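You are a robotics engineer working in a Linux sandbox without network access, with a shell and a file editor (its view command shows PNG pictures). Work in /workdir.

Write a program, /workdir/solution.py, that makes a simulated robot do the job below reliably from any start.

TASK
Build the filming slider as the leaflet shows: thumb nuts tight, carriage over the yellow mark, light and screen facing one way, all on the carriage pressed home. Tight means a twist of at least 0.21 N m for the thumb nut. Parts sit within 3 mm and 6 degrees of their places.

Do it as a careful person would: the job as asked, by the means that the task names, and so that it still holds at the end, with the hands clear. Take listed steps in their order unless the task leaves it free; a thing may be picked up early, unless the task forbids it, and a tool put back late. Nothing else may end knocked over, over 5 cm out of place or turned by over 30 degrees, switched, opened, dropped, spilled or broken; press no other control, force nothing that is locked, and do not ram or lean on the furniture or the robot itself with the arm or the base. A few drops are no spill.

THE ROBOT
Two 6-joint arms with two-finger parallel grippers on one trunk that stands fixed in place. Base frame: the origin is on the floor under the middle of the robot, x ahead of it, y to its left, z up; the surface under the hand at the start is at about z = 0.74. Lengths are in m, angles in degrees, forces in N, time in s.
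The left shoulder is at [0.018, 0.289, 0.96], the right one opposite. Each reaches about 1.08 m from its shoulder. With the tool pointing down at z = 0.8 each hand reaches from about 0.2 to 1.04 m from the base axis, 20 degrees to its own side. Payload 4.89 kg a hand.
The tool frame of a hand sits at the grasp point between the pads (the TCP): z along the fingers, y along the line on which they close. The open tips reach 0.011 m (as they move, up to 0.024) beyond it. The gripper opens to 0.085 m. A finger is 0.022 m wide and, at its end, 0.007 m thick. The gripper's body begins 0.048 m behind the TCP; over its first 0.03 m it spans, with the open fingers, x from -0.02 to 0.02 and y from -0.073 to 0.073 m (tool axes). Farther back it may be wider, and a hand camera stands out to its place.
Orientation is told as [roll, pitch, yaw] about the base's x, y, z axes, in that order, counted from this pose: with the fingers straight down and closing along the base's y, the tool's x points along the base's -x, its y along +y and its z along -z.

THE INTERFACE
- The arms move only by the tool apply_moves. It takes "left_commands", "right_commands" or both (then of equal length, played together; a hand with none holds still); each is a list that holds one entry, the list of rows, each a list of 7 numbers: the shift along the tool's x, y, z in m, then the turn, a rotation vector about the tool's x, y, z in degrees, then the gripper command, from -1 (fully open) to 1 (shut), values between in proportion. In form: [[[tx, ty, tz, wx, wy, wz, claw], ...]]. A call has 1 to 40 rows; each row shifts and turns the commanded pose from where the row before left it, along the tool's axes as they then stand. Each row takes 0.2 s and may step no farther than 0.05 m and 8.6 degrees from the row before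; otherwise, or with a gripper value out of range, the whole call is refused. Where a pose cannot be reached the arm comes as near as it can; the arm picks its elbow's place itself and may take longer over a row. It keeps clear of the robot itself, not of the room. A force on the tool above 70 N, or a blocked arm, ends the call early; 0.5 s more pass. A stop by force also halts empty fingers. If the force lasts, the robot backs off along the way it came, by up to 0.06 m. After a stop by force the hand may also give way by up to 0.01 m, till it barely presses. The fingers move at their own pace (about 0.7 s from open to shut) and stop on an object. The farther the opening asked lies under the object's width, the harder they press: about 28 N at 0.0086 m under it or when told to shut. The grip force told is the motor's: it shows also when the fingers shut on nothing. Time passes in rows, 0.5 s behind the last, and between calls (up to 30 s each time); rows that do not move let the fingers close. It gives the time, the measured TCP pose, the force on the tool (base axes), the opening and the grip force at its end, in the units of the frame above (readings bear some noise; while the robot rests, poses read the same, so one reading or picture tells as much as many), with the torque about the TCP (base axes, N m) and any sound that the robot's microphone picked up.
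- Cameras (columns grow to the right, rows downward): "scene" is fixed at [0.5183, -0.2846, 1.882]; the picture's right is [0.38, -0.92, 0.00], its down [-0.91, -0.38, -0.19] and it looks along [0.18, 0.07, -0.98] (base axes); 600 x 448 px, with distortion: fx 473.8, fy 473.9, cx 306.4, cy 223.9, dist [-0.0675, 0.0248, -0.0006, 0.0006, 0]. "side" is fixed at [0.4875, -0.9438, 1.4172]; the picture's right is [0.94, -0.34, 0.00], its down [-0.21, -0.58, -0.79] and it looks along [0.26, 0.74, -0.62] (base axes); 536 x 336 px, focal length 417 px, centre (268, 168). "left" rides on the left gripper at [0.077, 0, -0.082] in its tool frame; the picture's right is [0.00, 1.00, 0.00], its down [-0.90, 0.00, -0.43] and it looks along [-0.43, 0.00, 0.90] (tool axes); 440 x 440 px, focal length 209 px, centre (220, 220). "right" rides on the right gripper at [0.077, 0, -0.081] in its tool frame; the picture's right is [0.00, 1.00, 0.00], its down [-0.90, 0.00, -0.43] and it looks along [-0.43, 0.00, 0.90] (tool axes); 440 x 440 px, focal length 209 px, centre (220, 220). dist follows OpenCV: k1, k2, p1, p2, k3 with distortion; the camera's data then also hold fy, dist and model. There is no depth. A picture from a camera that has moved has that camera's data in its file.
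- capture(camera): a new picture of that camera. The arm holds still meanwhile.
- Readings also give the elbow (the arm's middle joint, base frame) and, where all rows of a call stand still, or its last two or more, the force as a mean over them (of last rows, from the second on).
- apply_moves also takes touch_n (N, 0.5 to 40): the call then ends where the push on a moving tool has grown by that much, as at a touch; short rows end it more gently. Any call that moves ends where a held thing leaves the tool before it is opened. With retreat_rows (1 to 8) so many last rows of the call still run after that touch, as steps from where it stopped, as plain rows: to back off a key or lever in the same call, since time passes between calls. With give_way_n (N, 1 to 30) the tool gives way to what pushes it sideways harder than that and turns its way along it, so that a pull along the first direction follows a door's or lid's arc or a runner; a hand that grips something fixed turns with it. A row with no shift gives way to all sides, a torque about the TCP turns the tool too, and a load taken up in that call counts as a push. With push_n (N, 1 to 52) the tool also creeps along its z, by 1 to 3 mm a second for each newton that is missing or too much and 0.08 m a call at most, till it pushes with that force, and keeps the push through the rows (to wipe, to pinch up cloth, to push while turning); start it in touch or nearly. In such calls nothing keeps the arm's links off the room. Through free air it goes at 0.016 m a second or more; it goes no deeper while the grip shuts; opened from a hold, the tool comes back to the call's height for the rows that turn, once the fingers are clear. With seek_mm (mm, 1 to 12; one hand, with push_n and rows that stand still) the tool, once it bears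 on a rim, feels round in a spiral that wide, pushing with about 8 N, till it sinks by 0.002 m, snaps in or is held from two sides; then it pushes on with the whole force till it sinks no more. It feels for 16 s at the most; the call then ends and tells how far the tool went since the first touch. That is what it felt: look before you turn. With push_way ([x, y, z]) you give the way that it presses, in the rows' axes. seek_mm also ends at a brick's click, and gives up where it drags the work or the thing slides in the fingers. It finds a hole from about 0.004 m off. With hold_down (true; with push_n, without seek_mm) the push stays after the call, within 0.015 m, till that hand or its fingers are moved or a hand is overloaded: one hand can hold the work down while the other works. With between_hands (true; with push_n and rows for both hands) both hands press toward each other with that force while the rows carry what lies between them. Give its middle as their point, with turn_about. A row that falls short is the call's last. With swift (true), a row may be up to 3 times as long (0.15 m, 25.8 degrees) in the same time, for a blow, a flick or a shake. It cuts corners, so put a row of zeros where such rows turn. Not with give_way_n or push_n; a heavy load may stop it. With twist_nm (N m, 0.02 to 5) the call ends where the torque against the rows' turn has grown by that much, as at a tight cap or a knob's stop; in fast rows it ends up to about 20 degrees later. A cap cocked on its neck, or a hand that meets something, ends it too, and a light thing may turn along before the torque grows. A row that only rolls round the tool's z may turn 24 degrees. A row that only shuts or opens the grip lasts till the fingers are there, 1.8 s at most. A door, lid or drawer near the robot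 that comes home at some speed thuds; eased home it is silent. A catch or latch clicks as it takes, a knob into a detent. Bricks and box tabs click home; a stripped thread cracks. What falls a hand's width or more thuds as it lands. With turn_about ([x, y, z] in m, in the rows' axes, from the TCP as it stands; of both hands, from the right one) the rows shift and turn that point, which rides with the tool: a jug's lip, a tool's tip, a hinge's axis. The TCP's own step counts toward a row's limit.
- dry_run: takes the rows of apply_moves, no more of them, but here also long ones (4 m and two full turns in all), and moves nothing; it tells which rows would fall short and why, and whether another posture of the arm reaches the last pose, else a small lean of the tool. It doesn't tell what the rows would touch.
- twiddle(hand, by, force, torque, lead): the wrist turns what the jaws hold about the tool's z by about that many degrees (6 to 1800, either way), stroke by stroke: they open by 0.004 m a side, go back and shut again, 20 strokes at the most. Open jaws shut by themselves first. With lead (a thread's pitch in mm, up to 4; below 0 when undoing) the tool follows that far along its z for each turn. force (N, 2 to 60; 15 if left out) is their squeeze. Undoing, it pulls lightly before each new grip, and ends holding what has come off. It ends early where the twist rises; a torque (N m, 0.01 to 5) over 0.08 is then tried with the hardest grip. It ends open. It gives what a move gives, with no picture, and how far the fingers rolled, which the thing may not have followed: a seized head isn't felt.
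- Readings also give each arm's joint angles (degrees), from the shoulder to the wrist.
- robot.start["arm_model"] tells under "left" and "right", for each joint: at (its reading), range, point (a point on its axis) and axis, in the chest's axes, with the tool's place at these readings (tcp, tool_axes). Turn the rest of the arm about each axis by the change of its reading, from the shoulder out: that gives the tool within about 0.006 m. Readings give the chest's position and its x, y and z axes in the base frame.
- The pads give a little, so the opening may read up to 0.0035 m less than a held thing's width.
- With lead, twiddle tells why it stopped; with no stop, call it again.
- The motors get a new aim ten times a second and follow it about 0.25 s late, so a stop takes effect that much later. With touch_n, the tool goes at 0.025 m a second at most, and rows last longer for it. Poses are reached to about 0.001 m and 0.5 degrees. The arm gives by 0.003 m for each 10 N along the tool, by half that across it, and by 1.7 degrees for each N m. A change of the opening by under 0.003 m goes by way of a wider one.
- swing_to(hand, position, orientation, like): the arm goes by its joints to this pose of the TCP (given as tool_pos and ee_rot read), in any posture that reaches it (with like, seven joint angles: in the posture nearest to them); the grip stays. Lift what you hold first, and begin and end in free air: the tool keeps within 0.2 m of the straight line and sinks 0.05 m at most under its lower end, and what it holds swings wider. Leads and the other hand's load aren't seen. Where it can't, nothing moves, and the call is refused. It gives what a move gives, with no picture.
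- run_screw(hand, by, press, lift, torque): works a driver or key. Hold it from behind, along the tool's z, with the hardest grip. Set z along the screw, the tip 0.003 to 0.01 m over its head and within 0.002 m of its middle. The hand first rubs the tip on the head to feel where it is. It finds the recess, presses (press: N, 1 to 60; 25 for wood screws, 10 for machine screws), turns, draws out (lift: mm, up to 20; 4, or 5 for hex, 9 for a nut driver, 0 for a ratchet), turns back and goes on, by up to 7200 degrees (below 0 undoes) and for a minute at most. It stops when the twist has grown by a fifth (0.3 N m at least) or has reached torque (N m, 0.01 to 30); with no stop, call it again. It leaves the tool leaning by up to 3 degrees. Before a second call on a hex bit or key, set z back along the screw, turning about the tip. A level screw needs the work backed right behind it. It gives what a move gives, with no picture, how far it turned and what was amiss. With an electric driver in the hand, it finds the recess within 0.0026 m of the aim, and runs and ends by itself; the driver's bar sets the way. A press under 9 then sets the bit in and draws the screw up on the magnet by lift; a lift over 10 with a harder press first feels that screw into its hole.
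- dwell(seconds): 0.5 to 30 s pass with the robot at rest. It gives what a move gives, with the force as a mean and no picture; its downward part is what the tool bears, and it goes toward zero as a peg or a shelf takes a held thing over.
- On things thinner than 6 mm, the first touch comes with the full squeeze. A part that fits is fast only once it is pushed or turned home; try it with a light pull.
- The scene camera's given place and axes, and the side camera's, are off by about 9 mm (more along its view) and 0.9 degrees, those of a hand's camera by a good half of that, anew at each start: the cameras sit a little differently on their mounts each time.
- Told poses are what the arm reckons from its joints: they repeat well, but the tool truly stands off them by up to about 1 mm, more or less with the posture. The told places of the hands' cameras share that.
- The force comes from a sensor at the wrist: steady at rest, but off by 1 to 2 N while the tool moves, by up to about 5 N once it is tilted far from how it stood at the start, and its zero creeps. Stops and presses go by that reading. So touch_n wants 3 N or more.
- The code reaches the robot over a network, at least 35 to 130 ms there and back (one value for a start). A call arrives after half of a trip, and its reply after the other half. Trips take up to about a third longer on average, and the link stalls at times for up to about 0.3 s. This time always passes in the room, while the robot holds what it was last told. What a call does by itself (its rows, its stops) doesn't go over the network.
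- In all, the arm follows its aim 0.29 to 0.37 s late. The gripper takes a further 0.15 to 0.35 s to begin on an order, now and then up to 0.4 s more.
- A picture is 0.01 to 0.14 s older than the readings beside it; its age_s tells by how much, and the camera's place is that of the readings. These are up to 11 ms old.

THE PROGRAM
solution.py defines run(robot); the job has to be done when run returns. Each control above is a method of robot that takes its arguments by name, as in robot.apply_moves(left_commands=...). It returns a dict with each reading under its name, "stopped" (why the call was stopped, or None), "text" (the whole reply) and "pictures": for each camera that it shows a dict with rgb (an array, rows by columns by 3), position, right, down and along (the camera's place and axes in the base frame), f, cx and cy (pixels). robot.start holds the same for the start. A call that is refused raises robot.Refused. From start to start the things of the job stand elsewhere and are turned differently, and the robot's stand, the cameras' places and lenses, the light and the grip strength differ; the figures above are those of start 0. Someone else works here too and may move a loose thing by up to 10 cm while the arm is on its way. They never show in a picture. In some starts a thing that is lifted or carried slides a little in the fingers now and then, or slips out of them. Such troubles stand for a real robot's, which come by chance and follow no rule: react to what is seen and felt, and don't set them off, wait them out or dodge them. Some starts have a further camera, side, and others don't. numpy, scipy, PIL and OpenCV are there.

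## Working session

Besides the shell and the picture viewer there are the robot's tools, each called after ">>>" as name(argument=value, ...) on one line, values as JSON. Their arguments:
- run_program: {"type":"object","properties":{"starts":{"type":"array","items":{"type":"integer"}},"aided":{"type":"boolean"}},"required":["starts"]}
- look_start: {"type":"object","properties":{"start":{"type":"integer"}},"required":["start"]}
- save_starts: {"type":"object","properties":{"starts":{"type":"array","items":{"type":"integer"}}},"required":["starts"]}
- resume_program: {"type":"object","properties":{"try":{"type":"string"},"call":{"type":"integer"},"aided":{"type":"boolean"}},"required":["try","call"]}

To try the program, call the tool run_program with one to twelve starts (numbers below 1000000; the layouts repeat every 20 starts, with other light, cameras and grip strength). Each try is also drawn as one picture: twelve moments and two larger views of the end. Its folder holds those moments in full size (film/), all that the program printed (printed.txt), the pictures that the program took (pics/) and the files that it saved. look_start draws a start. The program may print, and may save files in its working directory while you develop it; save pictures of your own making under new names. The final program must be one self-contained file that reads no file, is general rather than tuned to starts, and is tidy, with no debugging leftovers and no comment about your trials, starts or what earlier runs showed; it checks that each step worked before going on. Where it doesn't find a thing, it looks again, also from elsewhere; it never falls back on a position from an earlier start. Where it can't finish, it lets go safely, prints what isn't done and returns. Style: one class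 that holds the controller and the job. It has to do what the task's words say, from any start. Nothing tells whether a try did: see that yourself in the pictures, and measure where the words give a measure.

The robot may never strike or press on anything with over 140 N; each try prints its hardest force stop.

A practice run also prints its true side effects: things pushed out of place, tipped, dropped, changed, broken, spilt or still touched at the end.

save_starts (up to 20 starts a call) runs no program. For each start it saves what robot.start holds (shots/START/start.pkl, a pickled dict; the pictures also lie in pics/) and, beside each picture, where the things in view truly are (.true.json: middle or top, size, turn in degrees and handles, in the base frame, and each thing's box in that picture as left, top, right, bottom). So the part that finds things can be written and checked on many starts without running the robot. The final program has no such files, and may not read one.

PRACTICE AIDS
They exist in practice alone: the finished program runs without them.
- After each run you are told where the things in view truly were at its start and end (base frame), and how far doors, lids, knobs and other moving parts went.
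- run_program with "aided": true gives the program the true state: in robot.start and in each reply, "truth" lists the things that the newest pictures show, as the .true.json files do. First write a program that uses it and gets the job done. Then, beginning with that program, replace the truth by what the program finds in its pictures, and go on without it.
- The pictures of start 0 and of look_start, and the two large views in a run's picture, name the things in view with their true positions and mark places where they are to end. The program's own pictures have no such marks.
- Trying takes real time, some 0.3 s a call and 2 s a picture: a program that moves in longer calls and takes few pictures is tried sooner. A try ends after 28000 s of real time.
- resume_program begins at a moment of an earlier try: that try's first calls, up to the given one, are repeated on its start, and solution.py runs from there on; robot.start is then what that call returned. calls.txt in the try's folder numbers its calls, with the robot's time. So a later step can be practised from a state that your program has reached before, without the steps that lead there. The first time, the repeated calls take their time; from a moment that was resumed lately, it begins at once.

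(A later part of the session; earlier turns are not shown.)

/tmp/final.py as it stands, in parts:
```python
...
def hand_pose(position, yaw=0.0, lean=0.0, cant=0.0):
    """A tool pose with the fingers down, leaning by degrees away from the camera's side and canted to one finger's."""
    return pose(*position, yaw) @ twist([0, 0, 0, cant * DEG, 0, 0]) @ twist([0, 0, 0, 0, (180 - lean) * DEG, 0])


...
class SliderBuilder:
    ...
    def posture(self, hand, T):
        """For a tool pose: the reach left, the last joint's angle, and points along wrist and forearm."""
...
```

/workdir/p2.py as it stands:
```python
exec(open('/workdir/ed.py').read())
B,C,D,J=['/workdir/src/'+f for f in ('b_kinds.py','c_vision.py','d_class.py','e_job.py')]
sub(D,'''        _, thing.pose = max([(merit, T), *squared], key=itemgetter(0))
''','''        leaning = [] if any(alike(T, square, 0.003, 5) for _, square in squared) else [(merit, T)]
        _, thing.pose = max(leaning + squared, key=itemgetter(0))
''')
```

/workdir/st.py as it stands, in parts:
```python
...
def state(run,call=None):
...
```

```bash
cd /workdir; sed -n '/MISHAP the nut slipped/,$p' runs/027_start56/log.txt | grep -v "^review " | cut -c1-220 | head -70; cat rec.py st.py crop.py
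```

```text
MISHAP the nut slipped out of the fingers 
CHECKPOINT 250
   #251 477.3 apply l 2  (0.4561 0.1993 0.8639) F (0.3 -0.3 -0.2) T (0.08 0.04 0) w 0.0851 0 
   #252 478.4 apply r 2  (0.4217 -0.661 1.039) F (-0.3 -0.1 -0.1) T (0 -0.04 0) w 0.0851 0 
   #253 481.6 apply l 12  (0.471 0.2532 0.9658) F (0.2 -0.1 -0.5) T (0.06 0.02 0.01) w 0.0851 0.1 
   #254 look left 
   #255 484.8 apply l 12  (0.669 0.2727 1.003) F (0.1 0 -0.3) T (0.03 0 0.02) w 0.0851 0.1 
   #256 look left 
   #257 487.9 apply l 11  (0.5462 0.0262 1.026) F (0.2 -0.1 0.1) T (0.06 0.02 0.01) w 0.0851 0.1 
   #258 look left 
   #259 492.9 apply l 21  (0.4175 0.6593 1.04) F (0.1 -0.1 -0.1) T (0.06 0.01 0.02) w 0.0851 0 
   #260 496.3 apply r 13  (0.4719 -0.3491 0.9645) F (0.1 0.1 0.1) T (-0.04 0.02 0.01) w 0.0851 0.1 
   #261 look right 
   #262 499.5 apply r 12  (0.6698 -0.3694 1.002) F (-0.2 -0.1 -0.2) T (0 -0.03 0) w 0.0851 0.1 
   #263 look right 
   #264 502.6 apply r 11  (0.5481 -0.1226 1.026) F (0.2 -0.1 -1.2) T (0.03 -0.03 0) w 0.0851 0.1 
   #265 look right 
hunt nut 0.556 (0.3622 0.2043 0.7566) (0.4586 0.1984 0.8361)
   #266 511.6 apply r 18  (0.4191 -0.6611 1.04) F (0.8 0.3 0.3) T (-0.05 0.12 0) w 0.0851 0.1 
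   #267 516.4 apply l 20  (0.3646 0.2158 0.9028) F (-0.3 -0.2 0) T (0.06 -0.06 0) w 0.0851 0.1 
   #268 look left 
   #269 520.9 apply l 18  (0.315 0.1958 0.894) F (0.1 -0.6 -0.3) T (0.12 0 0.03) w 0.0851 0.1 
   #270 look left 
   #271 525.4 apply l 18  (0.3681 0.1941 0.9025) F (-0.1 0.1 -0.5) T (0.03 -0.03 0) w 0.0851 0 
   #272 look left 
located 0.5879 0.7845 (0.362 0.2039 0.7444) (0.01155 -0.001879 0.9999) -0.004
found nut 0.5347
RELAY nut left (-18.6 0.4377 -0.5078) (-20 7.017e-15 0) (0 0 0 3) 5.94 (0.4121 0.2112) (0 0 1)
   #273 559.2 apply l 22  (0.3622 0.2037 0.847) F (0.3 0.2 0) T (0.01 0.04 0.02) w 0.0851 0 
   #274 look left 
sight nut 0.4464 (0.7225 89)
   #275 561.3 apply l 6  (0.3614 0.2043 0.7871) F (0.2 -0.2 0.3) T (0.07 0.05 0) w 0.0387 0.1 
   #276 look left 
sight nut 0.4325 (0.621 89)
   #277 562.7 apply l 2  (0.3612 0.204 0.7828) F (-0.1 0.5 -0.5) T (-0.02 -0.02 0.02) w 0.0387 0 
   #278 564.2 apply l 4 {'touch_n': 7} (0.3614 0.2043 0.7671) F (0.2 0.1 -0.1) T (0.02 0.04 0.03) w 0.0387 0.1 
   #279 565.2 apply l 1  (0.3613 0.2042 0.7671) F (-0.1 -0.1 -0.2) T (0.05 -0.01 0.04) w 0.0387 0 
   #280 566.7 apply l 2  (0.3612 0.2041 0.768) F (-0.1 -0.1 -0.1) T (0.04 -0.01 0.01) w 0.0273 33.7 
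   #281 look left 
match (0.5627 63)
grasped 0.0273 [0.09 -0.23 -0.00 | 0.00 -0.00 -0.00] [-0.01 0.09 -0.64 | -0.05 0.19 0.03]
   #282 568.5 apply l 5  (0.3613 0.2045 0.8025) F (0.3 0.2 -1) T (0.03 0.04 -0.01) w 0.0273 33.7 
   #283 570.4 apply l 6  (0.4121 0.2119 0.8215) F (0.1 -0.2 -0.6) T (0.07 0.01 0.01) w 0.0273 33.4 
   #284 look left 
hold 0.8718 [0.01 -0.02 0.01 | 0.00 0.00 -0.00]
held 0.0001296
   #285 572.6 apply l 7  (0.4117 0.2108 0.7972) F (0.1 0.1 -0.2) T (0.04 0.02 0.02) w 0.0273 33.8 
   #286 574.0 apply l 3  (0.4119 0.2107 0.7915) F (0 0 -0.3) T (0.05 -0.01 0.04) w 0.0273 34.2 
   #287 579.8 apply l 27 {'touch_n': 3.5} (0.4115 0.2115 0.7679) F (0.3 0.3 0.1) T (-0.01 0.03 0.03) w 0.0273 34.2 stopped in row 26 (left hand): the force on the tool changed by as muc
put down [-0.45 0.20 -3.74 | -0.17 0.45 0.23]
   #288 581.3 apply l 2  (0.4115 0.2115 0.7679) F (0.1 -0.1 0.3) T (0.07 0.04 0.02) w 0.0385 0 
   #289 582.6 apply l 3  (0.4114 0.2112 0.7952) F (-0.1 0.2 -0.3) T (0.03 0 0.01) w 0.0385 0 
   #290 584.4 apply l 5  (0.4112 0.2114 0.8351) F (0 0.2 -0.6) T (0 0 -0.03) w 0.0847 0 
hunt nut 0 (0.4116 0.2115 0.74) (0.4116 0.2115 0.74)
   #291 588.1 apply l 15  (0.4128 0.2226 0.9024) F (0.5 -0.1 -0.4) T (0.06 0.07 0.01) w 0.0847 0.2 
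   #292 look left 
   #293 592.6 apply l 18  (0.3643 0.2003 0.894) F (-0.2 -0.2 -0.4) T (0.06 -0.06 0.01) w 0.0847 0.1 
   #294 look left 
   #295 597.0 apply l 18  (0.4176 0.2013 0.9017) F (-0.1 -0.5 -0.4) T (0.08 0.03 0.02) w 0.0847 0 
   #296 look left 
located 0.6796 0.8621 (0.4123 0.2113 0.7483) (-2.273e-16 7.957e-16 -1) -1.321e-13
found nut 0
RELAY nut right (58.07 30 4.73e-14) (180 -60 7.017e-15) (0 0 210 -1.5) 12.38 (0.4038 0.2112) (-1 0 6.123e-17)
   #297 617.4 apply l 23  (0.42 0.6599 1.04) F (0.2 0 -0.2) T (0.03 0.03 0.01) w 0.0847 0 
   #298 624.2 apply r 30  (0.4061 0.2001 0.851) F (1.1 -0.5 -0.5) T (0.09 0.1 0.1) w 0.0851 0 
   #299 look right 
sight nut 0.4823 (0.6913 132)
   #300 626.4 apply r 6  (0.4053 0.2005 0.7919) F (0.8 -0.5 -0.9) T (0.12 0.03 0.09) w 0.0381 0 
   #301 look right 
sight nut 0.453 (0.6565 128)
exec(open('/workdir/dev3.py').read())
import os
np.set_printoptions(suppress=True,precision=2,linewidth=170)
def record(run):
    d=sorted(glob.glob(f'/workdir/runs/{run}*'))[0]
    R=pickle.load(open(d+'/record.pkl','rb'))
    files=sorted(f for f in glob.glob(d+'/pics/*.png') if not os.path.basename(f).startswith('000_'))
    files.sort(key=lambda f:int(os.path.basename(f).split('_')[0]))
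    files=[f for f in files if 'left' in f or 'right' in f]
    files=files[-len(R["views"]):]
    R['by']={r['n']:dict(r,file=f) for r,f in zip(R['views'],files)}
    return R
_tint={}
def getview(R,n):
    r=R['by'][n]; rgb=np.array(Image.open(r['file']).convert('RGB'))
    v=Record(name='#%d %s'%(n,r['held'] or ''),hand=r['hand'],told=r['told'],camera=r['told']@R['mounts'][r['hand']],rgb=rgb,channels=edge_channels(rgb),f=r['f'],centre=r['centre'],tool=r['tool'],gripper=gripper_shape(round(r['opening']/MM)),opening=r['opening'],held=r['held'])
    v.open=~grow(silhouette(v,v.gripper,v.tool),6)
    t=tints(rgb); tt=table_tint(t,v.open)
    if tt is not None: _tint[v.hand]=tt
    v.colours=colour_maps(t-_tint[v.hand])
    things=[new_thing(name,T) for name,T in r['things'] if name!='junk']
    return v,things
if __name__=='__main__':
    a=sys.argv[1:]
    opt=dict(x.split('=') for x in a if '=' in x); a=[x for x in a if '=' not in x]
    R=record(a[0]); ims=[]
    half=float(opt.get('half',220)); N=int(opt.get('N',560)); c=np.array(eval(opt.get('c','220,220')))
    for n in a[1:]:
        v,things=getview(R,int(n))
        show=[t for t in things if t.name not in ('leaflet','prop')]
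        if 'raw' in opt: show=[new_thing('nut',pose(z=9))]
        ims.append(overlay(v,show,things,half=half,centre=c,N=N))
    sheet(ims,'/workdir/v/r.png',int(opt.get('cols',3)))
__name__='x'
exec(open('/workdir/rec.py').read())
def state(run,call=None):
    R=record(run); n=int(run.split('start')[1])
    call=max(R['states']) if call is None else call
    b=SliderBuilder(Fake(n)); b.note=lambda *a:None
    b.__dict__.update({k:v for k,v in pickle.loads(R['states'][call]).items() if k!='note'})
    b.things=[t for t in b.things if t.name!="junk"]
    for t in b.things+b.lost: t.shape=KINDS[t.name].shape; t.tight=getattr(t,"tight",True)
    return b,R
# usage: crop.py N cols  run:call:name[:half] ...   crops round a thing; name ending in ! draws no overlay
__name__='x'
exec(open('/workdir/rec.py').read())
N,cols=int(sys.argv[1]),int(sys.argv[2]); ims=[]; Rs={}
for a in sys.argv[3:]:
    run,n,name,*h=a.split(':'); R=Rs.setdefault(run,None) or record(run); Rs[run]=R
    v,things=getview(R,int(n)); raw=name.endswith('!'); name=name.strip('!')
    if name[0] in '0123456789': mid=np.array(eval(name)); t=None
    else:
        c=[t for t in things if t.name==name]
        if not c:
            later=[r for r in R['views'] if r['n']>int(n) and sum(x[0]==name for x in r['things'])]
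            c=[new_thing(*x) for x in later[0]['things'] if x[0]==name]
        t=c[-1]; mid=carry(t.pose,t.shape.middle)
    half=float(h[0]) if h else 60
    ims.append(overlay(v,[new_thing('nut',pose(z=9))] if raw or t is None else [t],things,half=half,centre=project(v,mid)[0],N=N))
sheet(ims,'/workdir/v/r.png',cols)
```

```bash
cd /workdir; sed -n '/MISHAP the nut slipped/,$p' runs/027_start56/log.txt | grep -vE "^review |^hold|^held|look (left|right)" | cut -c1-200 | sed -n '58,135p'; grep -B22 -m2 "hunt windscreen" runs/027_start45/log.txt | grep look; grep -A8 -m1 "hunt windscreen" runs/027_start45/log.txt | grep look
```

```text
   #308 637.5 apply r 23  (0.398 0.2074 0.8139) F (-0.4 -1.7 -1.6) T (0.16 -0.12 0.11) w 0.0279 34 
MISHAP the right arm did not get there: it fell short 
CHECKPOINT 308
   #309 638.7 apply l 2  (0.4199 0.6599 1.04) F (-0.4 -0.2 -0.3) T (0.07 -0.05 0) w 0.0847 0 
   #310 643.0 apply r 18  (0.3972 0.2075 0.904) F (-0.2 -1.7 -1.7) T (0.14 -0.12 0.1) w 0.0279 34.3 
   #311 647.6 apply r 19  (0.4071 0.2015 0.8169) F (0.6 -0.2 -1.1) T (0.07 0.01 0.06) w 0.0279 33.5 
   #313 650.0 apply r 8  (0.4059 0.2017 0.7915) F (0.5 -0.4 -0.7) T (0.06 0.02 0.05) w 0.0279 33.6 
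   #314 651.3 apply r 3  (0.4069 0.2017 0.7862) F (0.6 -0.3 -1.2) T (0.1 0.03 0.06) w 0.0279 34.2 
   #315 656.9 apply r 27 {'touch_n': 3.5} (0.4064 0.2018 0.7667) F (0.5 -0.1 -0.1) T (0.1 -0.01 0.04) w 0.0279 33.7 stopped in row 25 (right hand): the force on the tool changed by as mu
put down [0.06 -0.03 -0.14 | -0.00 -0.10 0.10]
   #316 658.4 apply r 2  (0.4064 0.2018 0.7667) F (0.7 -0.2 -0.8) T (0.06 0.04 0.07) w 0.0387 0.1 
   #317 660.0 apply r 4  (0.4063 0.2012 0.7962) F (0.4 -0.6 -1.3) T (0.15 -0.02 0.04) w 0.0387 0.1 
   #318 661.7 apply r 5  (0.4065 0.201 0.8363) F (0.7 -0.5 -1.5) T (0.12 0.01 0.05) w 0.0851 0.1 
   #319 662.8 apply r 2  (0.4065 0.201 0.8362) F (1 -0.5 -1.3) T (0.15 0.04 0.07) w 0.0851 0.1 
   #320 669.8 apply r 31  (0.421 -0.6606 1.038) F (0 -0.3 0.4) T (0.03 0 0) w 0.0851 0.1 
   #321 673.8 apply l 16  (0.4695 0.2526 0.9658) F (0.2 0.2 -0.1) T (-0.01 0.04 0.01) w 0.0847 0.2 
   #323 677.0 apply l 12  (0.6692 0.2719 1.003) F (0 0 -0.4) T (0.01 0.03 0.01) w 0.0847 0 
   #325 680.1 apply l 11  (0.546 0.0253 1.027) F (-0.2 -0.1 -0.6) T (0.05 -0.04 0.02) w 0.0847 0 
   #327 685.1 apply l 21  (0.4205 0.6599 1.04) F (0 -0.2 -0.3) T (0.05 0 -0.01) w 0.0847 0.1 
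   #328 688.5 apply r 13  (0.4703 -0.3501 0.9651) F (-0.1 -0.2 0.9) T (0.02 -0.03 0.02) w 0.0851 0.1 
   #330 691.7 apply r 12  (0.6696 -0.3697 1.001) F (-0.1 0.1 0.2) T (-0.03 -0.02 0.02) w 0.0851 0.1 
   #332 694.7 apply r 11  (0.5472 -0.1237 1.026) F (0.4 -0.4 -0.5) T (0.06 0.02 0.01) w 0.0851 0.1 
RELAY nut right (58.07 30 5.976e-14) (180 -60 7.017e-15) (0 0 210 -1.5) 12.38 (0.4038 0.2112) (-1 0 6.123e-17)
   #334 701.5 apply r 17  (0.4073 0.2003 0.8511) F (0.3 -0.2 -0.5) T (0.05 -0.01 0.04) w 0.0851 0 
sight nut 0.4758 (0.6792 133)
   #336 703.7 apply r 6  (0.4054 0.2003 0.7915) F (0.6 -0.3 -0.3) T (0.05 0.02 0.07) w 0.0392 0 
sight nut 0.4659 (0.6683 128)
   #338 704.8 apply r 1  (0.4053 0.2011 0.7865) F (0.8 -0.3 -0.5) T (0.06 0.06 0.08) w 0.0392 0 
   #339 706.3 apply r 4 {'touch_n': 7} (0.4055 0.2008 0.7674) F (1 -0.1 -0.5) T (0.03 0.07 0.08) w 0.0392 0.1 
   #340 707.2 apply r 1  (0.4055 0.2008 0.7673) F (0.9 -0.3 -0.5) T (0.05 0.07 0.08) w 0.0392 0 
   #341 708.8 apply r 2  (0.4055 0.2001 0.7674) F (1.1 -0.2 -0.6) T (0.05 0.06 0.08) w 0.0279 34 
match (0.6308 106)
grasped 0.0279 [0.74 0.25 0.00 | -0.00 0.00 0.00] [1.07 0.09 0.29 | -0.26 0.20 0.08]
   #343 710.6 apply r 5  (0.4054 0.2001 0.8024) F (0.8 -0.5 -1.2) T (0.11 0.04 0.05) w 0.0279 34.3 
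   #344 714.6 apply r 23  (0.3966 0.2074 0.8165) F (0.1 -1.8 -1.3) T (0.18 -0.04 0.1) w 0.0279 33.8 
MISHAP the right arm did not get there: it fell short 
CHECKPOINT 344
   #345 715.7 apply l 2  (0.4198 0.6596 1.04) F (0 0 -0.3) T (0.03 0 0.02) w 0.0847 0.1 
   #346 720.0 apply r 18  (0.3964 0.2083 0.9064) F (0 -1.9 -2) T (0.15 -0.09 0.09) w 0.0279 33.4 
   #347 724.6 apply r 19  (0.4057 0.1999 0.8177) F (0.8 -0.5 -0.5) T (0.08 0.07 0.08) w 0.0279 33.6 
   #349 727.0 apply r 8  (0.4056 0.1998 0.7922) F (0.8 -0.3 -0.5) T (0.06 0.06 0.09) w 0.0279 34 
   #350 728.4 apply r 3  (0.4058 0.1999 0.7868) F (0.6 -0.3 -0.9) T (0.07 0.02 0.06) w 0.0279 33.6 
   #351 733.9 apply r 27 {'touch_n': 3.5} (0.4053 0.2 0.7675) F (0.5 0.2 -0.1) T (0.06 -0.01 0.03) w 0.0279 33.8 stopped in row 25 (right hand): the force on the tool changed by as mu
put down [-0.26 -0.27 -0.08 | -0.17 0.10 -0.00]
   #352 735.4 apply r 2  (0.4053 0.1999 0.7675) F (0.8 -0.5 -0.7) T (0.09 0.04 0.08) w 0.0387 0.1 
   #353 736.8 apply r 3  (0.4052 0.1999 0.7968) F (0.6 -0.2 -1) T (0.08 0.01 0.03) w 0.0387 0 
   #354 738.5 apply r 5  (0.4053 0.1999 0.8364) F (0.8 -0.4 -0.8) T (0.09 0.05 0.07) w 0.0851 0 
   #355 739.6 apply r 2  (0.4053 0.1999 0.8363) F (0.7 -0.6 -0.8) T (0.11 0.04 0.07) w 0.0851 0.2 
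   #356 746.6 apply r 31  (0.423 -0.6613 1.038) F (0.4 0.1 0.2) T (-0.02 0.05 0.01) w 0.0851 0.1 
   #357 750.6 apply l 16  (0.4698 0.2525 0.9657) F (-0.2 0 0) T (0.04 -0.01 0.01) w 0.0847 0.1 
   #359 753.8 apply l 12  (0.6692 0.2702 1.003) F (-0.1 0.7 0) T (-0.1 -0.01 0) w 0.0847 0.1 
   #361 756.8 apply l 11  (0.5446 0.0262 1.027) F (-0.2 -0.1 -0.4) T (0.07 -0.04 0) w 0.0847 0 
   #363 761.9 apply l 21  (0.4193 0.6601 1.04) F (0.1 0.3 -0.5) T (-0.01 0.01 0.01) w 0.0847 0.1 
   #364 765.2 apply r 13  (0.4717 -0.3498 0.9658) F (0.2 0 0.6) T (-0.01 0.02 0.02) w 0.0851 0 
   #366 768.5 apply r 12  (0.6699 -0.3711 1.003) F (0.2 0 0.3) T (-0.01 0.02 0.01) w 0.0851 0 
   #368 771.5 apply r 11  (0.547 -0.1232 1.025) F (0.2 -1 -0.8) T (0.15 -0.01 0.05) w 0.0851 0 
RELAY nut right (58.07 30 6.018e-14) (180 -60 7.017e-15) (0 0 210 -1.5) 12.38 (0.4038 0.2112) (-1 0 6.123e-17)
   #370 778.4 apply r 17  (0.4075 0.2008 0.8528) F (0.9 -0.4 -0.3) T (0.07 0.09 0.09) w 0.0851 0.1 
sight nut 0.4557 (0.6508 133)
   #372 780.7 apply r 7  (0.4054 0.2001 0.791) F (0.3 -0.2 -0.8) T (0.07 0 0.04) w 0.0385 0.1 
sight nut 0.4546 (0.6539 128)
   #374 781.9 apply r 1  (0.4063 0.201 0.7872) F (0.5 -0.5 -0.8) T (0.11 0.02 0.07) w 0.0385 0.1 
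   #375 783.6 apply r 5 {'touch_n': 7} (0.4053 0.2015 0.7662) F (0.3 -0.4 -0.6) T (0.09 0 0.05) w 0.0385 0.1 
   #376 784.5 apply r 1  (0.4064 0.2003 0.7672) F (0.6 -0.4 -1) T (0.09 0.01 0.06) w 0.0385 0 
   #377 786.0 apply r 2  (0.4062 0.2005 0.7671) F (0.7 -0.3 -1) T (0.09 0.04 0.07) w 0.0275 34 
match (0.6458 106)
grasped 0.0275 [-0.31 0.51 0.00 | -0.00 0.00 0.00] [0.03 0.02 -0.18 | -0.00 -0.10 0.43]
   #379 787.9 apply r 5  (0.4062 0.2004 0.8022) F (0.9 -0.2 -1.7) T (0.11 0.05 0.05) w 0.0275 33.5 
   #380 791.9 apply r 23  (0.3974 0.2079 0.8157) F (0.1 -1.8 -1.7) T (0.16 -0.07 0.1) w 0.0275 33.4 
MISHAP the right arm did not get there: it fell short 
CHECKPOINT 380
   #381 793.0 apply l 2  (0.4192 0.6601 1.04) F (0.4 0.9 -0.3) T (-0.08 0.06 0) w 0.0847 0 
   #382 797.3 apply r 18  (0.3971 0.209 0.9057) F (0.2 -2 -2.2) T (0.16 -0.08 0.11) w 0.0275 34 
   #383 801.9 apply r 19  (0.406 0.2003 0.8163) F (0.5 -0.2 -1) T (0.06 0.02 0.05) w 0.0275 33.9 
   #385 804.1 apply r 7  (0.4062 0.2003 0.7923) F (0.9 -0.7 -0.9) T (0.13 0.07 0.1) w 0.0275 33.6 
   #386 805.4 apply r 3  (0.4057 0.201 0.7862) F (0.8 -0.8 -1.1) T (0.14 0.05 0.1) w 0.0275 33.4 
   #387 811.1 apply r 27 {'touch_n': 3.5} (0.406 0.2005 0.7672) F (0.8 0 -0.2) T (0.06 0.05 0.07) w 0.0275 34.3 stopped in row 25 (right hand): the force on the tool changed by as mu
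put down [-0.09 0.12 -0.43 | -0.00 0.10 0.30]
   #217 look left 
   #219 look left 
   #222 look right 
   #224 look right 
   #226 look right 
   #248 look left 
   #251 look left 
   #229 look left 
   #231 look left 
   #233 look left 
```

```bash
cd /workdir; cat dev3.py | head -40; python3 crop.py 400 3 027_start45:229:0.4565,0.0887,0.762:50 027_start45:231:0.4565,0.0887,0.762:50 027_start45:233:0.4565,0.0887,0.762:50 027_start56:292:0.4123,0.2113,0.748:40 027_start56:294:0.4123,0.2113,0.748:40 027_start56:296:0.4123,0.2113,0.748:40
```

```text
import json,glob,sys,pickle,time
exec(open('/workdir/dev2.py').read())
exec(compile(open('/workdir/src/d_class.py').read()+open('/workdir/src/e_job.py').read(),'class','exec'))
class Fake:
    def __init__(s,n): s.start=pickle.load(open(f'/workdir/shots/{n%20}/start.pkl','rb'))
def truth(n):
    T={}
    for f in glob.glob(f'/workdir/shots/{n%20}/pics/*.true.json'):
        for t in json.load(open(f))['things']: T[(t['name'],tuple(t['centre']))]=t
    return list(T.values())
def mkview(b,d,opening=85):
    v=Record(**d); v.camera=v.told@b.mounts[v.hand]; v.channels=edge_channels(v.rgb); v.gripper=gripper_shape(opening)
    v.open=~grow(silhouette(v,v.gripper,v.tool),6)
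    t=tints(v.rgb); tt=table_tint(t,v.open)
    if tt is not None: b.tint[v.hand]=tt
    v.colours=colour_maps(t-b.tint[v.hand]); return v
def offline(n,run='006'):
    b=SliderBuilder(Fake(n))
    bed,ds=pickle.load(open(f'/workdir/runs/{run}_start{n}/survey.pkl','rb'))
    b.bed.pose=bed; b.things=[b.bed]; b.note=lambda *a:None
    return b,[mkview(b,d) for d in ds]
def report(b,n):
    tr=truth(n); out=[]
    for t in b.things:
        c=[x for x in tr if NAMES.get(x['name'])==t.name]
        m=carry(t.pose,t.shape.middle)
        if not c: out.append('%s %s %.0f'%(t.name,np.round(m,3),yaw_of(t.pose))); continue
        x=min(c,key=lambda x:norm(m[:2]-x['centre'][:2]))
        out.append('%s %s y%.1f r%.2f'%(t.name,np.round((m-x['centre'])*1000,1),wrap(yaw_of(t.pose)-x['yaw'],t.period or 1) if t.period else 0,getattr(t,'score',0)))
    print('\n'.join(out))
```

View /workdir/v/r.png

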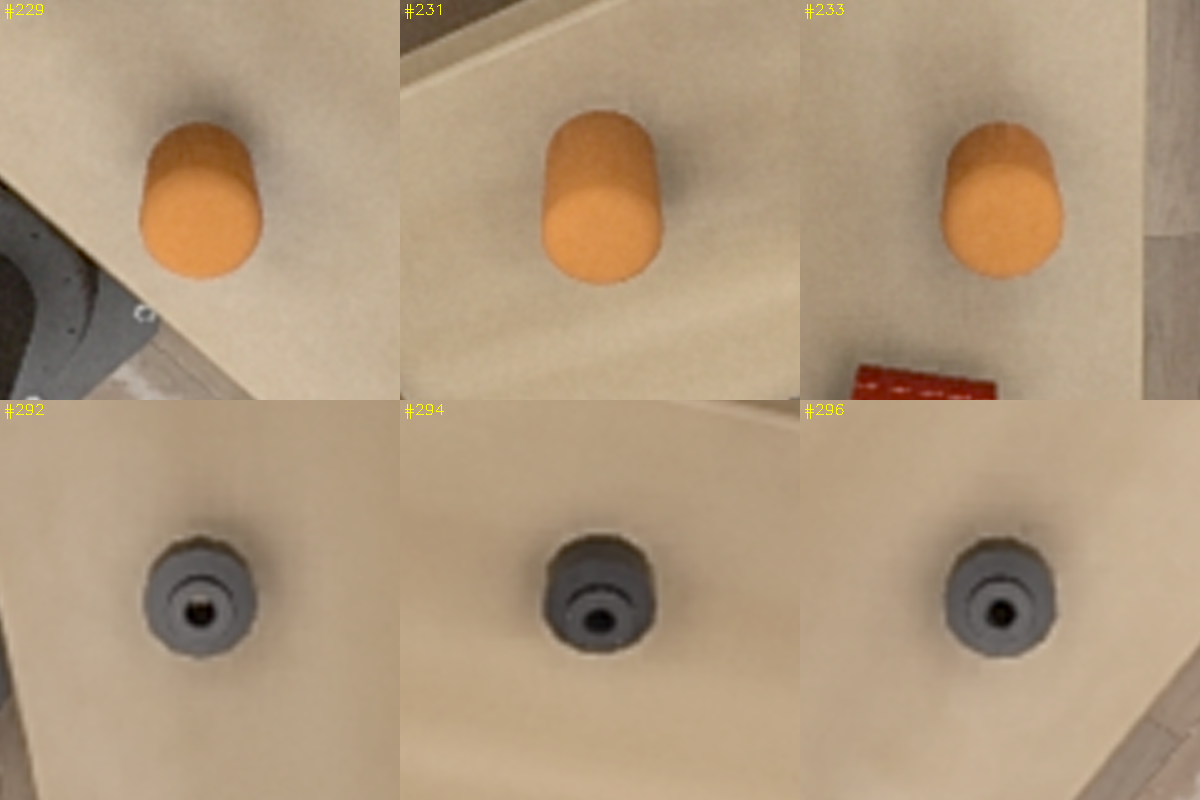

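```bash
cd /workdir; sed -n '/RELAY windscreen/,$p' runs/027_start45/log.txt | grep -E "look|located|RELAY" | head -24 | cut -c1-100 | tr '\n' ';'; grep -E "look|placed windscreen|final" runs/027_start46/log.txt | tail -8 | cut -c1-60| tr '\n' ';'; grep -n "cap\|43.5" p1.py p2.py p3.py t2[5-9].py t3*.py | head
```

```text
RELAY windscreen left (-37.25 37.62 0.06691) (180 -52.5 7.017e-15) (0 0 217.5 9) 2.517 (0.4641 0.077;   #241 look left ;   #243 look left ;   #248 look left ;   #251 look left ;   #259 look left ;   #261 look left ;   #263 look left ;located 0.5729 0.7351 (0.482 0.07772 0.7567) (-1 -1.275e-17 -2.344e-15) -5.995e-15;RELAY windscreen left (-0.1202 37.5 8.081e-15) (40 -52.5 0) (0 0 307.5 9) 2.357 (0.4861 0.07702) (0 ;   #265 look left ;   #267 look left ;   #272 look left ;   #275 look left ;   #283 look left ;   #285 look left ;   #287 look left ;located 0.6128 0.7918 (0.4868 0.07725 0.7575) (0.004077 0.001731 -1) -0.004683;RELAY windscreen left (-44.58 37.56 0.2472) (180 -52.5 7.017e-15) (0 0 217.5 9) 2.517 (0.4641 0.0770;   #289 look left ;   #291 look left ;   #296 look left ;   #299 look left ;   #307 look left ;   #456 look left ;   #458 look left ;   #467 look left ;placed windscreen [-0.03 -0.29 0.17 | -0.26 -0.09 -0.00] (0.;   #470 look right ;   #477 look right ;   #479 look right ;final -0.0007076 (1 1) (0.9089 0.6901 0.6774 0.9428 0.9072 0;p1.py:6:sub(B,'rods=[rod(33.8, 0, 39)], holes','rods=[rod(33.8, 0, 40), rod(26, 43.5, 44)], holes')
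```

```bash
cd /workdir; python3 crop.py 400 3 027_start45:259:0.482,0.0777,0.7567:50 027_start45:261:0.482,0.0777,0.7567:50 027_start45:263:0.482,0.0777,0.7567:50 027_start45:261:windscreen:50 027_start46:479:windscreen!:50 027_start46:479:windscreen:50
```

```text
(no output)
```

View /workdir/v/r.png

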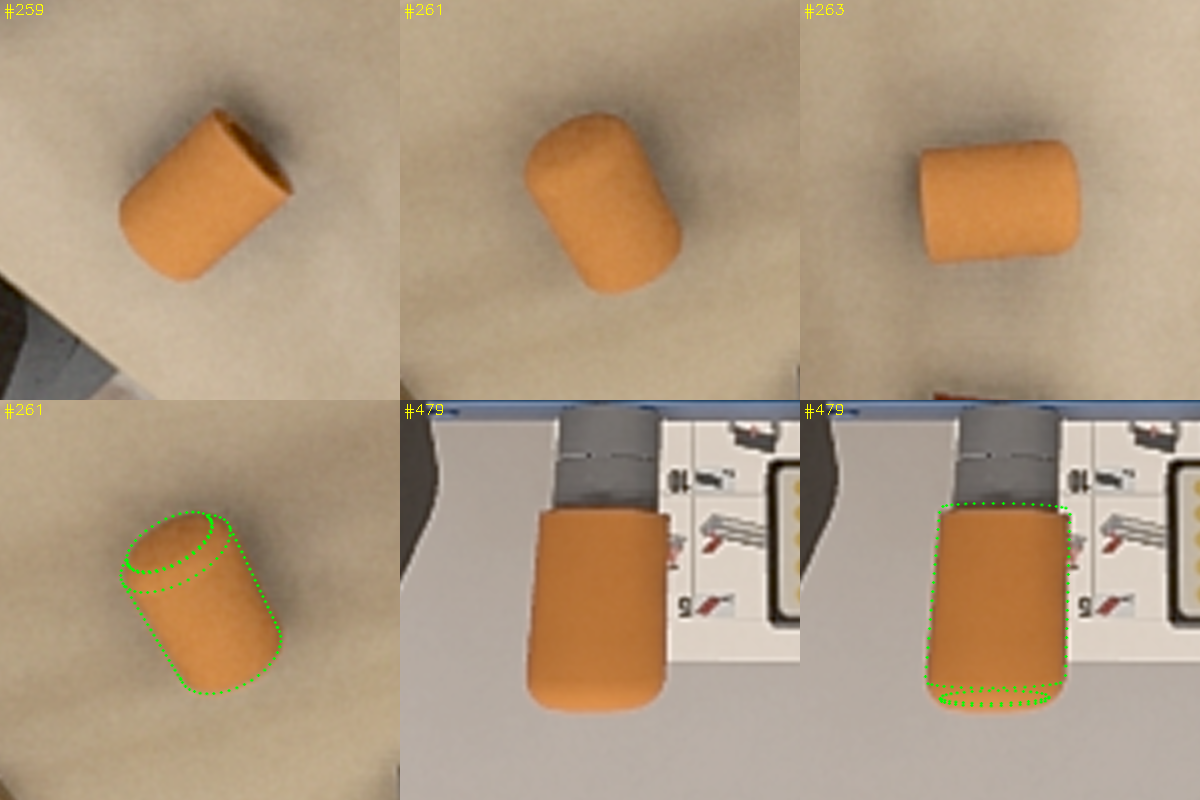

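```bash
cd /workdir; for s in 49 48; do echo == $s; grep -B7 -m1 "MISHAP the rail" runs/027_start$s/log.txt | cut -c1-200;  sed -n '/MISHAP the rail/,$p' runs/027_start$s/log.txt | grep -E "^(hunt|located|RELAY|STEP|MISHAP|put down|placed|CHECK)" | head -14 | cut -c1-200; done; grep -A8 -m1 "hunt rail" runs/027_start49/log.txt | grep look; for s in 44 51 56; do echo == $s; grep -B2 "MISHAP.*slipped" runs/027_start$s/log.txt | cut -c1-200;  grep -E "^(hunt|located|RELAY|MISHAP)" runs/027_start$s/log.txt | head -24 | cut -c1-170; done
```

```text
== 49
   #95 201.2 apply r 1  (0.6061 -0.022 0.7701) F (0.4 1.3 1) T (-0.19 0.07 0) w 0.0257 0.2 
   #96 202.7 apply r 2  (0.6056 -0.0227 0.7702) F (0.1 0.5 1.7) T (-0.08 0.02 0) w 0.0149 26 
   #97 look right 
match (0.9804 66)
grasped 0.0149 [-0.00 -0.59 -0.00 | -0.00 -0.00 -0.07] [-0.17 -0.12 -0.41 | -0.30 -0.10 0.23]
   #98 204.5 apply r 5  (0.6055 -0.0228 0.8056) F (-0.2 0.5 -0.3) T (-0.08 -0.02 -0.02) w 0.0149 25.3 
   #99 207.1 apply r 11  (0.7465 -0.0515 0.8539) F (0.7 -0.4 1.5) T (0.08 0.09 0) w 0 21.3 stopped in row 10 (right hand): the held thing left the tool; the comm
MISHAP the rail slipped out of the fingers 
MISHAP the rail slipped out of the fingers 
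CHECKPOINT 99
hunt rail 0.5052 (0.6536 -0.03111 0.7546) (0.7451 -0.05169 0.8278)
located 0.568 0.839 (0.6529 -0.03156 0.7471) (6.352e-16 9.646e-18 1) 9.813e-13
hunt carriage 0.1362 (0.6822 0.4389 0.7858) (0.6437 0.4746 0.7401)
located 0.732 0.8688 (0.6434 0.4743 0.7545) (4.744e-15 -8.342e-15 1) -2.056e-13
STEP rail right (88.39 -1.156e-11 -2.959e-15) 8.329
placed rail [-0.21 -0.01 -0.24 | 0.00 0.61 -0.20] (0.9741 150)
CHECKPOINT 153
MISHAP no hand can take the rail to its place 
CHECKPOINT 153
hunt carriage 0.1397 (0.6823 0.439 0.7858) (0.6437 0.4749 0.7401)
located 0.7307 0.8626 (0.6432 0.4741 0.7545) (4.405e-15 -1.367e-14 1) -5.269e-13
MISHAP no hand can take the rail to its place 
== 48
   #118 242.6 apply r 1  (0.4523 -0.0295 0.7694) F (-0.6 0.4 0.1) T (-0.05 -0.08 0.01) w 0.0256 0.1 
   #119 244.2 apply r 2  (0.4523 -0.0295 0.7694) F (-0.5 0.1 0.4) T (0.09 -0.09 0.02) w 0.0147 42.5 
   #120 look right 
match (0.972 60)
grasped 0.0147 [-0.00 -0.55 0.00 | -0.00 -0.00 -0.03] [-0.55 -0.28 0.21 | 0.00 0.10 0.19]
   #121 246.0 apply r 5  (0.4525 -0.0291 0.8044) F (0 0.2 -1.5) T (-0.03 0 -0.03) w 0.0147 43 
   #122 248.1 apply r 11  (0.5531 -0.036 0.8561) F (-0.7 0.3 1.1) T (-0.02 -0.04 -0.02) w 0 34.7 stopped in row 8 (right hand): the held thing left the tool; the comma
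MISHAP the rail slipped out of the fingers 
MISHAP the rail slipped out of the fingers 
CHECKPOINT 122
hunt rail 0.6905 (0.4983 -0.0342 0.7437) (0.5522 -0.03548 0.8304)
located 0.5703 0.7522 (0.4977 -0.03429 0.7508) (1.541e-14 7.51e-17 1) 0.004
STEP rail right (82.97 -8.759e-13 -4.303e-15) 8.209
placed rail [-0.00 -0.10 -0.14 | 0.01 0.01 -0.17] (0.9706 132)
CHECKPOINT 172
STEP clamp right (30.34 7.306e-13 -2.19e-13) 6.856
placed clamp [0.06 0.30 -0.38 | -0.98 -0.08 0.05] (0.784 124)
CHECKPOINT 203
STEP clamp right (-68.78 1.944e-13 5.297e-13) 11.34
placed clamp [-0.02 0.10 -0.19 | 0.24 0.28 -0.11] (0.9468 124)
CHECKPOINT 230
STEP nut left (-1.328e-15 1.124e-14 8.551e-14) 5.741
   #117 look right 
   #119 look right 
   #121 look right 
== 44
   #66 153.4 apply l 5  (0.492 0.5138 0.8044) F (-0.2 -0.9 -1.5) T (0.13 -0.03 -0.01) w 0.03 40.8 
   #67 155.4 apply l 16  (0.5238 0.4339 0.8649) F (-0.9 0.5 -0.6) T (0.01 -0.09 -0.02) w 0 22.2 stopped in row 7 (left hand): the held thing left the tool; the comman
MISHAP the saddle slipped out of the fingers 
--
   #266 547.5 apply r 5  (0.596 -0.3957 0.8002) F (-0.3 -0.4 -0.6) T (0.03 -0.04 0) w 0.03 40.9 
   #267 549.6 apply r 11  (0.6173 -0.2932 0.8611) F (0.2 0.2 0.7) T (-0.03 0.02 -0.01) w 0 21.8 stopped in row 8 (right hand): the held thing left the tool; the comma
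MISHAP the clamp slipped out of the fingers 
MISHAP the saddle slipped out of the fingers 
hunt saddle 0.4044 (0.4822 0.5235 0.755) (0.5235 0.4349 0.835)
located 0.5164 0.8338 (0.4862 0.5158 0.755) (-1 -4.554e-15 -4.872e-15) -5.658e-13
RELAY saddle left (32.87 22.5 2.721e-13) (7.017e-15 -67.5 -7.017e-15) (1 180 112.5 9) 3 (0.4964 0.518) (0 1 6.123e-17)
hunt saddle 0 (0.4961 0.5179 0.7852) (0.4961 0.5179 0.7852)
located 0.3965 0.8049 (0.4962 0.5083 0.7852) (3.557e-14 1 -3.85e-14) -7.503e-13
RELAY saddle left (91.15 30 -2.021e-12) (-90 -60 0) (0 180 300 -3.5) 2.092 (0.4964 0.5081) (0 0 1)
hunt saddle 0 (0.4969 0.5085 0.74) (0.4969 0.5085 0.74)
located 0.5997 0.8345 (0.497 0.5093 0.7499) (7.93e-15 2.812e-15 1) -7.865e-13
MISHAP the clamp slipped out of the fingers 
hunt clamp 0.7099 (0.6054 -0.4326 0.74) (0.6146 -0.2939 0.8357)
located 0.7654 0.9103 (0.6056 -0.4325 0.7461) (-8.878e-18 -1.056e-15 1) -4.509e-13
== 51
grasped 0.03 [0.52 -0.18 -0.00 | -0.00 0.00 -0.49] [-0.05 -0.89 0.17 | 0.30 -0.10 0.06]
   #143 288.4 apply r 5  (0.6844 -0.2951 0.8018) F (-0.4 0.6 -0.9) T (-0.07 -0.07 -0.03) w 0 21.4 stopped in row 5 (right hand): the held thing left the tool; the comma
MISHAP the clamp slipped out of the fingers 
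MISHAP the clamp slipped out of the fingers 
hunt clamp 0.8071 (0.6884 -0.2953 0.7402) (0.6888 -0.2949 0.7754)
located 0.7631 0.9108 (0.6883 -0.2951 0.7463) (4.432e-16 -2.327e-15 1) 3.281e-13
MISHAP the carriage is not where it was 
hunt carriage 0.6483 (0.7968 0.3906 0.7402) (0.7364 0.3967 0.7402)
located 0.6802 0.8035 (0.7965 0.3907 0.7546) (1.017e-15 3.562e-15 1) -1.789e-13
RELAY light left (49.04 22.5 -6.314e-13) (-90 22.5 0) (1 180 22.5 9) 3.097 (0.9088 0.1888) (0 0 1)
== 56
   #249 473.2 apply l 5  (0.3965 0.2388 0.804) F (0.3 0.1 -0.6) T (0.02 0.03 -0.01) w 0.0273 33.5 
   #250 475.2 apply l 11  (0.4582 0.198 0.8647) F (0 -0.5 -0.1) T (0.14 0.04 -0.02) w 0 24.5 stopped in row 7 (left hand): the held thing left the tool; the comman
MISHAP the nut slipped out of the fingers 
MISHAP the clamp is not where it was 
hunt clamp 0.7305 (0.5203 -0.4428 0.74) (0.4464 -0.3751 0.74)
located 0.7286 0.8699 (0.5205 -0.4422 0.7461) (3.49e-16 -4.444e-15 1) 2.816e-13
MISHAP the nut slipped out of the fingers 
hunt nut 0.556 (0.3622 0.2043 0.7566) (0.4586 0.1984 0.8361)
located 0.5879 0.7845 (0.362 0.2039 0.7444) (0.01155 -0.001879 0.9999) -0.004
RELAY nut left (-18.6 0.4377 -0.5078) (-20 7.017e-15 0) (0 0 0 3) 5.94 (0.4121 0.2112) (0 0 1)
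hunt nut 0 (0.4116 0.2115 0.74) (0.4116 0.2115 0.74)
located 0.6796 0.8621 (0.4123 0.2113 0.7483) (-2.273e-16 7.957e-16 -1) -1.321e-13
RELAY nut right (58.07 30 4.73e-14) (180 -60 7.017e-15) (0 0 210 -1.5) 12.38 (0.4038 0.2112) (-1 0 6.123e-17)
MISHAP the right arm did not get there: it fell short 
RELAY nut right (58.07 30 5.976e-14) (180 -60 7.017e-15) (0 0 210 -1.5) 12.38 (0.4038 0.2112) (-1 0 6.123e-17)
MISHAP the right arm did not get there: it fell short 
RELAY nut right (58.07 30 6.018e-14) (180 -60 7.017e-15) (0 0 210 -1.5) 12.38 (0.4038 0.2112) (-1 0 6.123e-17)
MISHAP the right arm did not get there: it fell short 
RELAY nut right (58.07 30 5.827e-14) (180 -60 7.017e-15) (0 0 210 -1.5) 12.38 (0.4038 0.2112) (-1 0 6.123e-17)
MISHAP the right arm did not get there: it fell short 
RELAY nut right (67.05 30 -1.479e-13) (180 -60 7.017e-15) (0 0 210 -1.5) 12.38 (0.4038 0.2112) (-1 0 6.123e-17)
MISHAP the right arm did not get there: it fell short 
```

```bash
cd /workdir; python3 rec.py 027_start49 117 119 121 N=420 raw=1; cp v/r.png v/a.png; grep -n "CHECKPOINT" runs/027_start49/log.txt | tr '\n' ' '; cat > t32.py <<'EOF'
exec(open('/workdir/st.py').read())
b,R=state('027_start56',308)
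T=hand_pose([0.398,0.207,0.81],180,-60)
p=b.posture('right',T); print(p.spare,p.roll,p.heading); print(p.links.round(3))
print(b.arms['right'])
m=b.arm_model['right']; print(m['range'],m['at'])
EOF
python3 t32.py
```

```text
49:CHECKPOINT 30 99:CHECKPOINT 57 154:CHECKPOINT 85 177:CHECKPOINT 99 278:CHECKPOINT 153 280:CHECKPOINT 153 322:CHECKPOINT 176 363:CHECKPOINT 198 404:CHECKPOINT 220 445:CHECKPOINT 242 486:CHECKPOINT 264 0.26652232223642236 131.22545436431693 66.34132064393755
[[ 0.19  0.21  0.93]
 [ 0.17  0.17  0.9 ]
 [ 0.16  0.13  0.87]
 [ 0.16  0.13  0.87]
 [ 0.22  0.1   0.87]
 [ 0.28  0.08  0.87]
 [ 0.28  0.08  0.87]
 [ 0.27  0.05  0.93]
 [ 0.25  0.02  0.99]
 [ 0.24 -0.01  1.04]
 [ 0.23 -0.04  1.1 ]
 [ 0.21 -0.07  1.16]
 [ 0.2  -0.11  1.21]]
namespace(shoulder=array([ 0.06, -0.42,  0.96]), upper=np.float64(0.42497548432007776), fore=np.float64(0.39204011239594194), offset=np.float64(0.13402703), wrist=np.float64(0.09997680726789339), hand=np.float64(0.2419452516419396))
[[-170.0, 170.0], [-95.0, 112.0], [0.0, 0.0], [2.0, 164.0], [-66.0, 273.0], [-170.0, 170.0], [-175.0, 175.0]] [-5.85, -7.94, 0.0, 110.34, 102.37, 89.97, -5.94]
```

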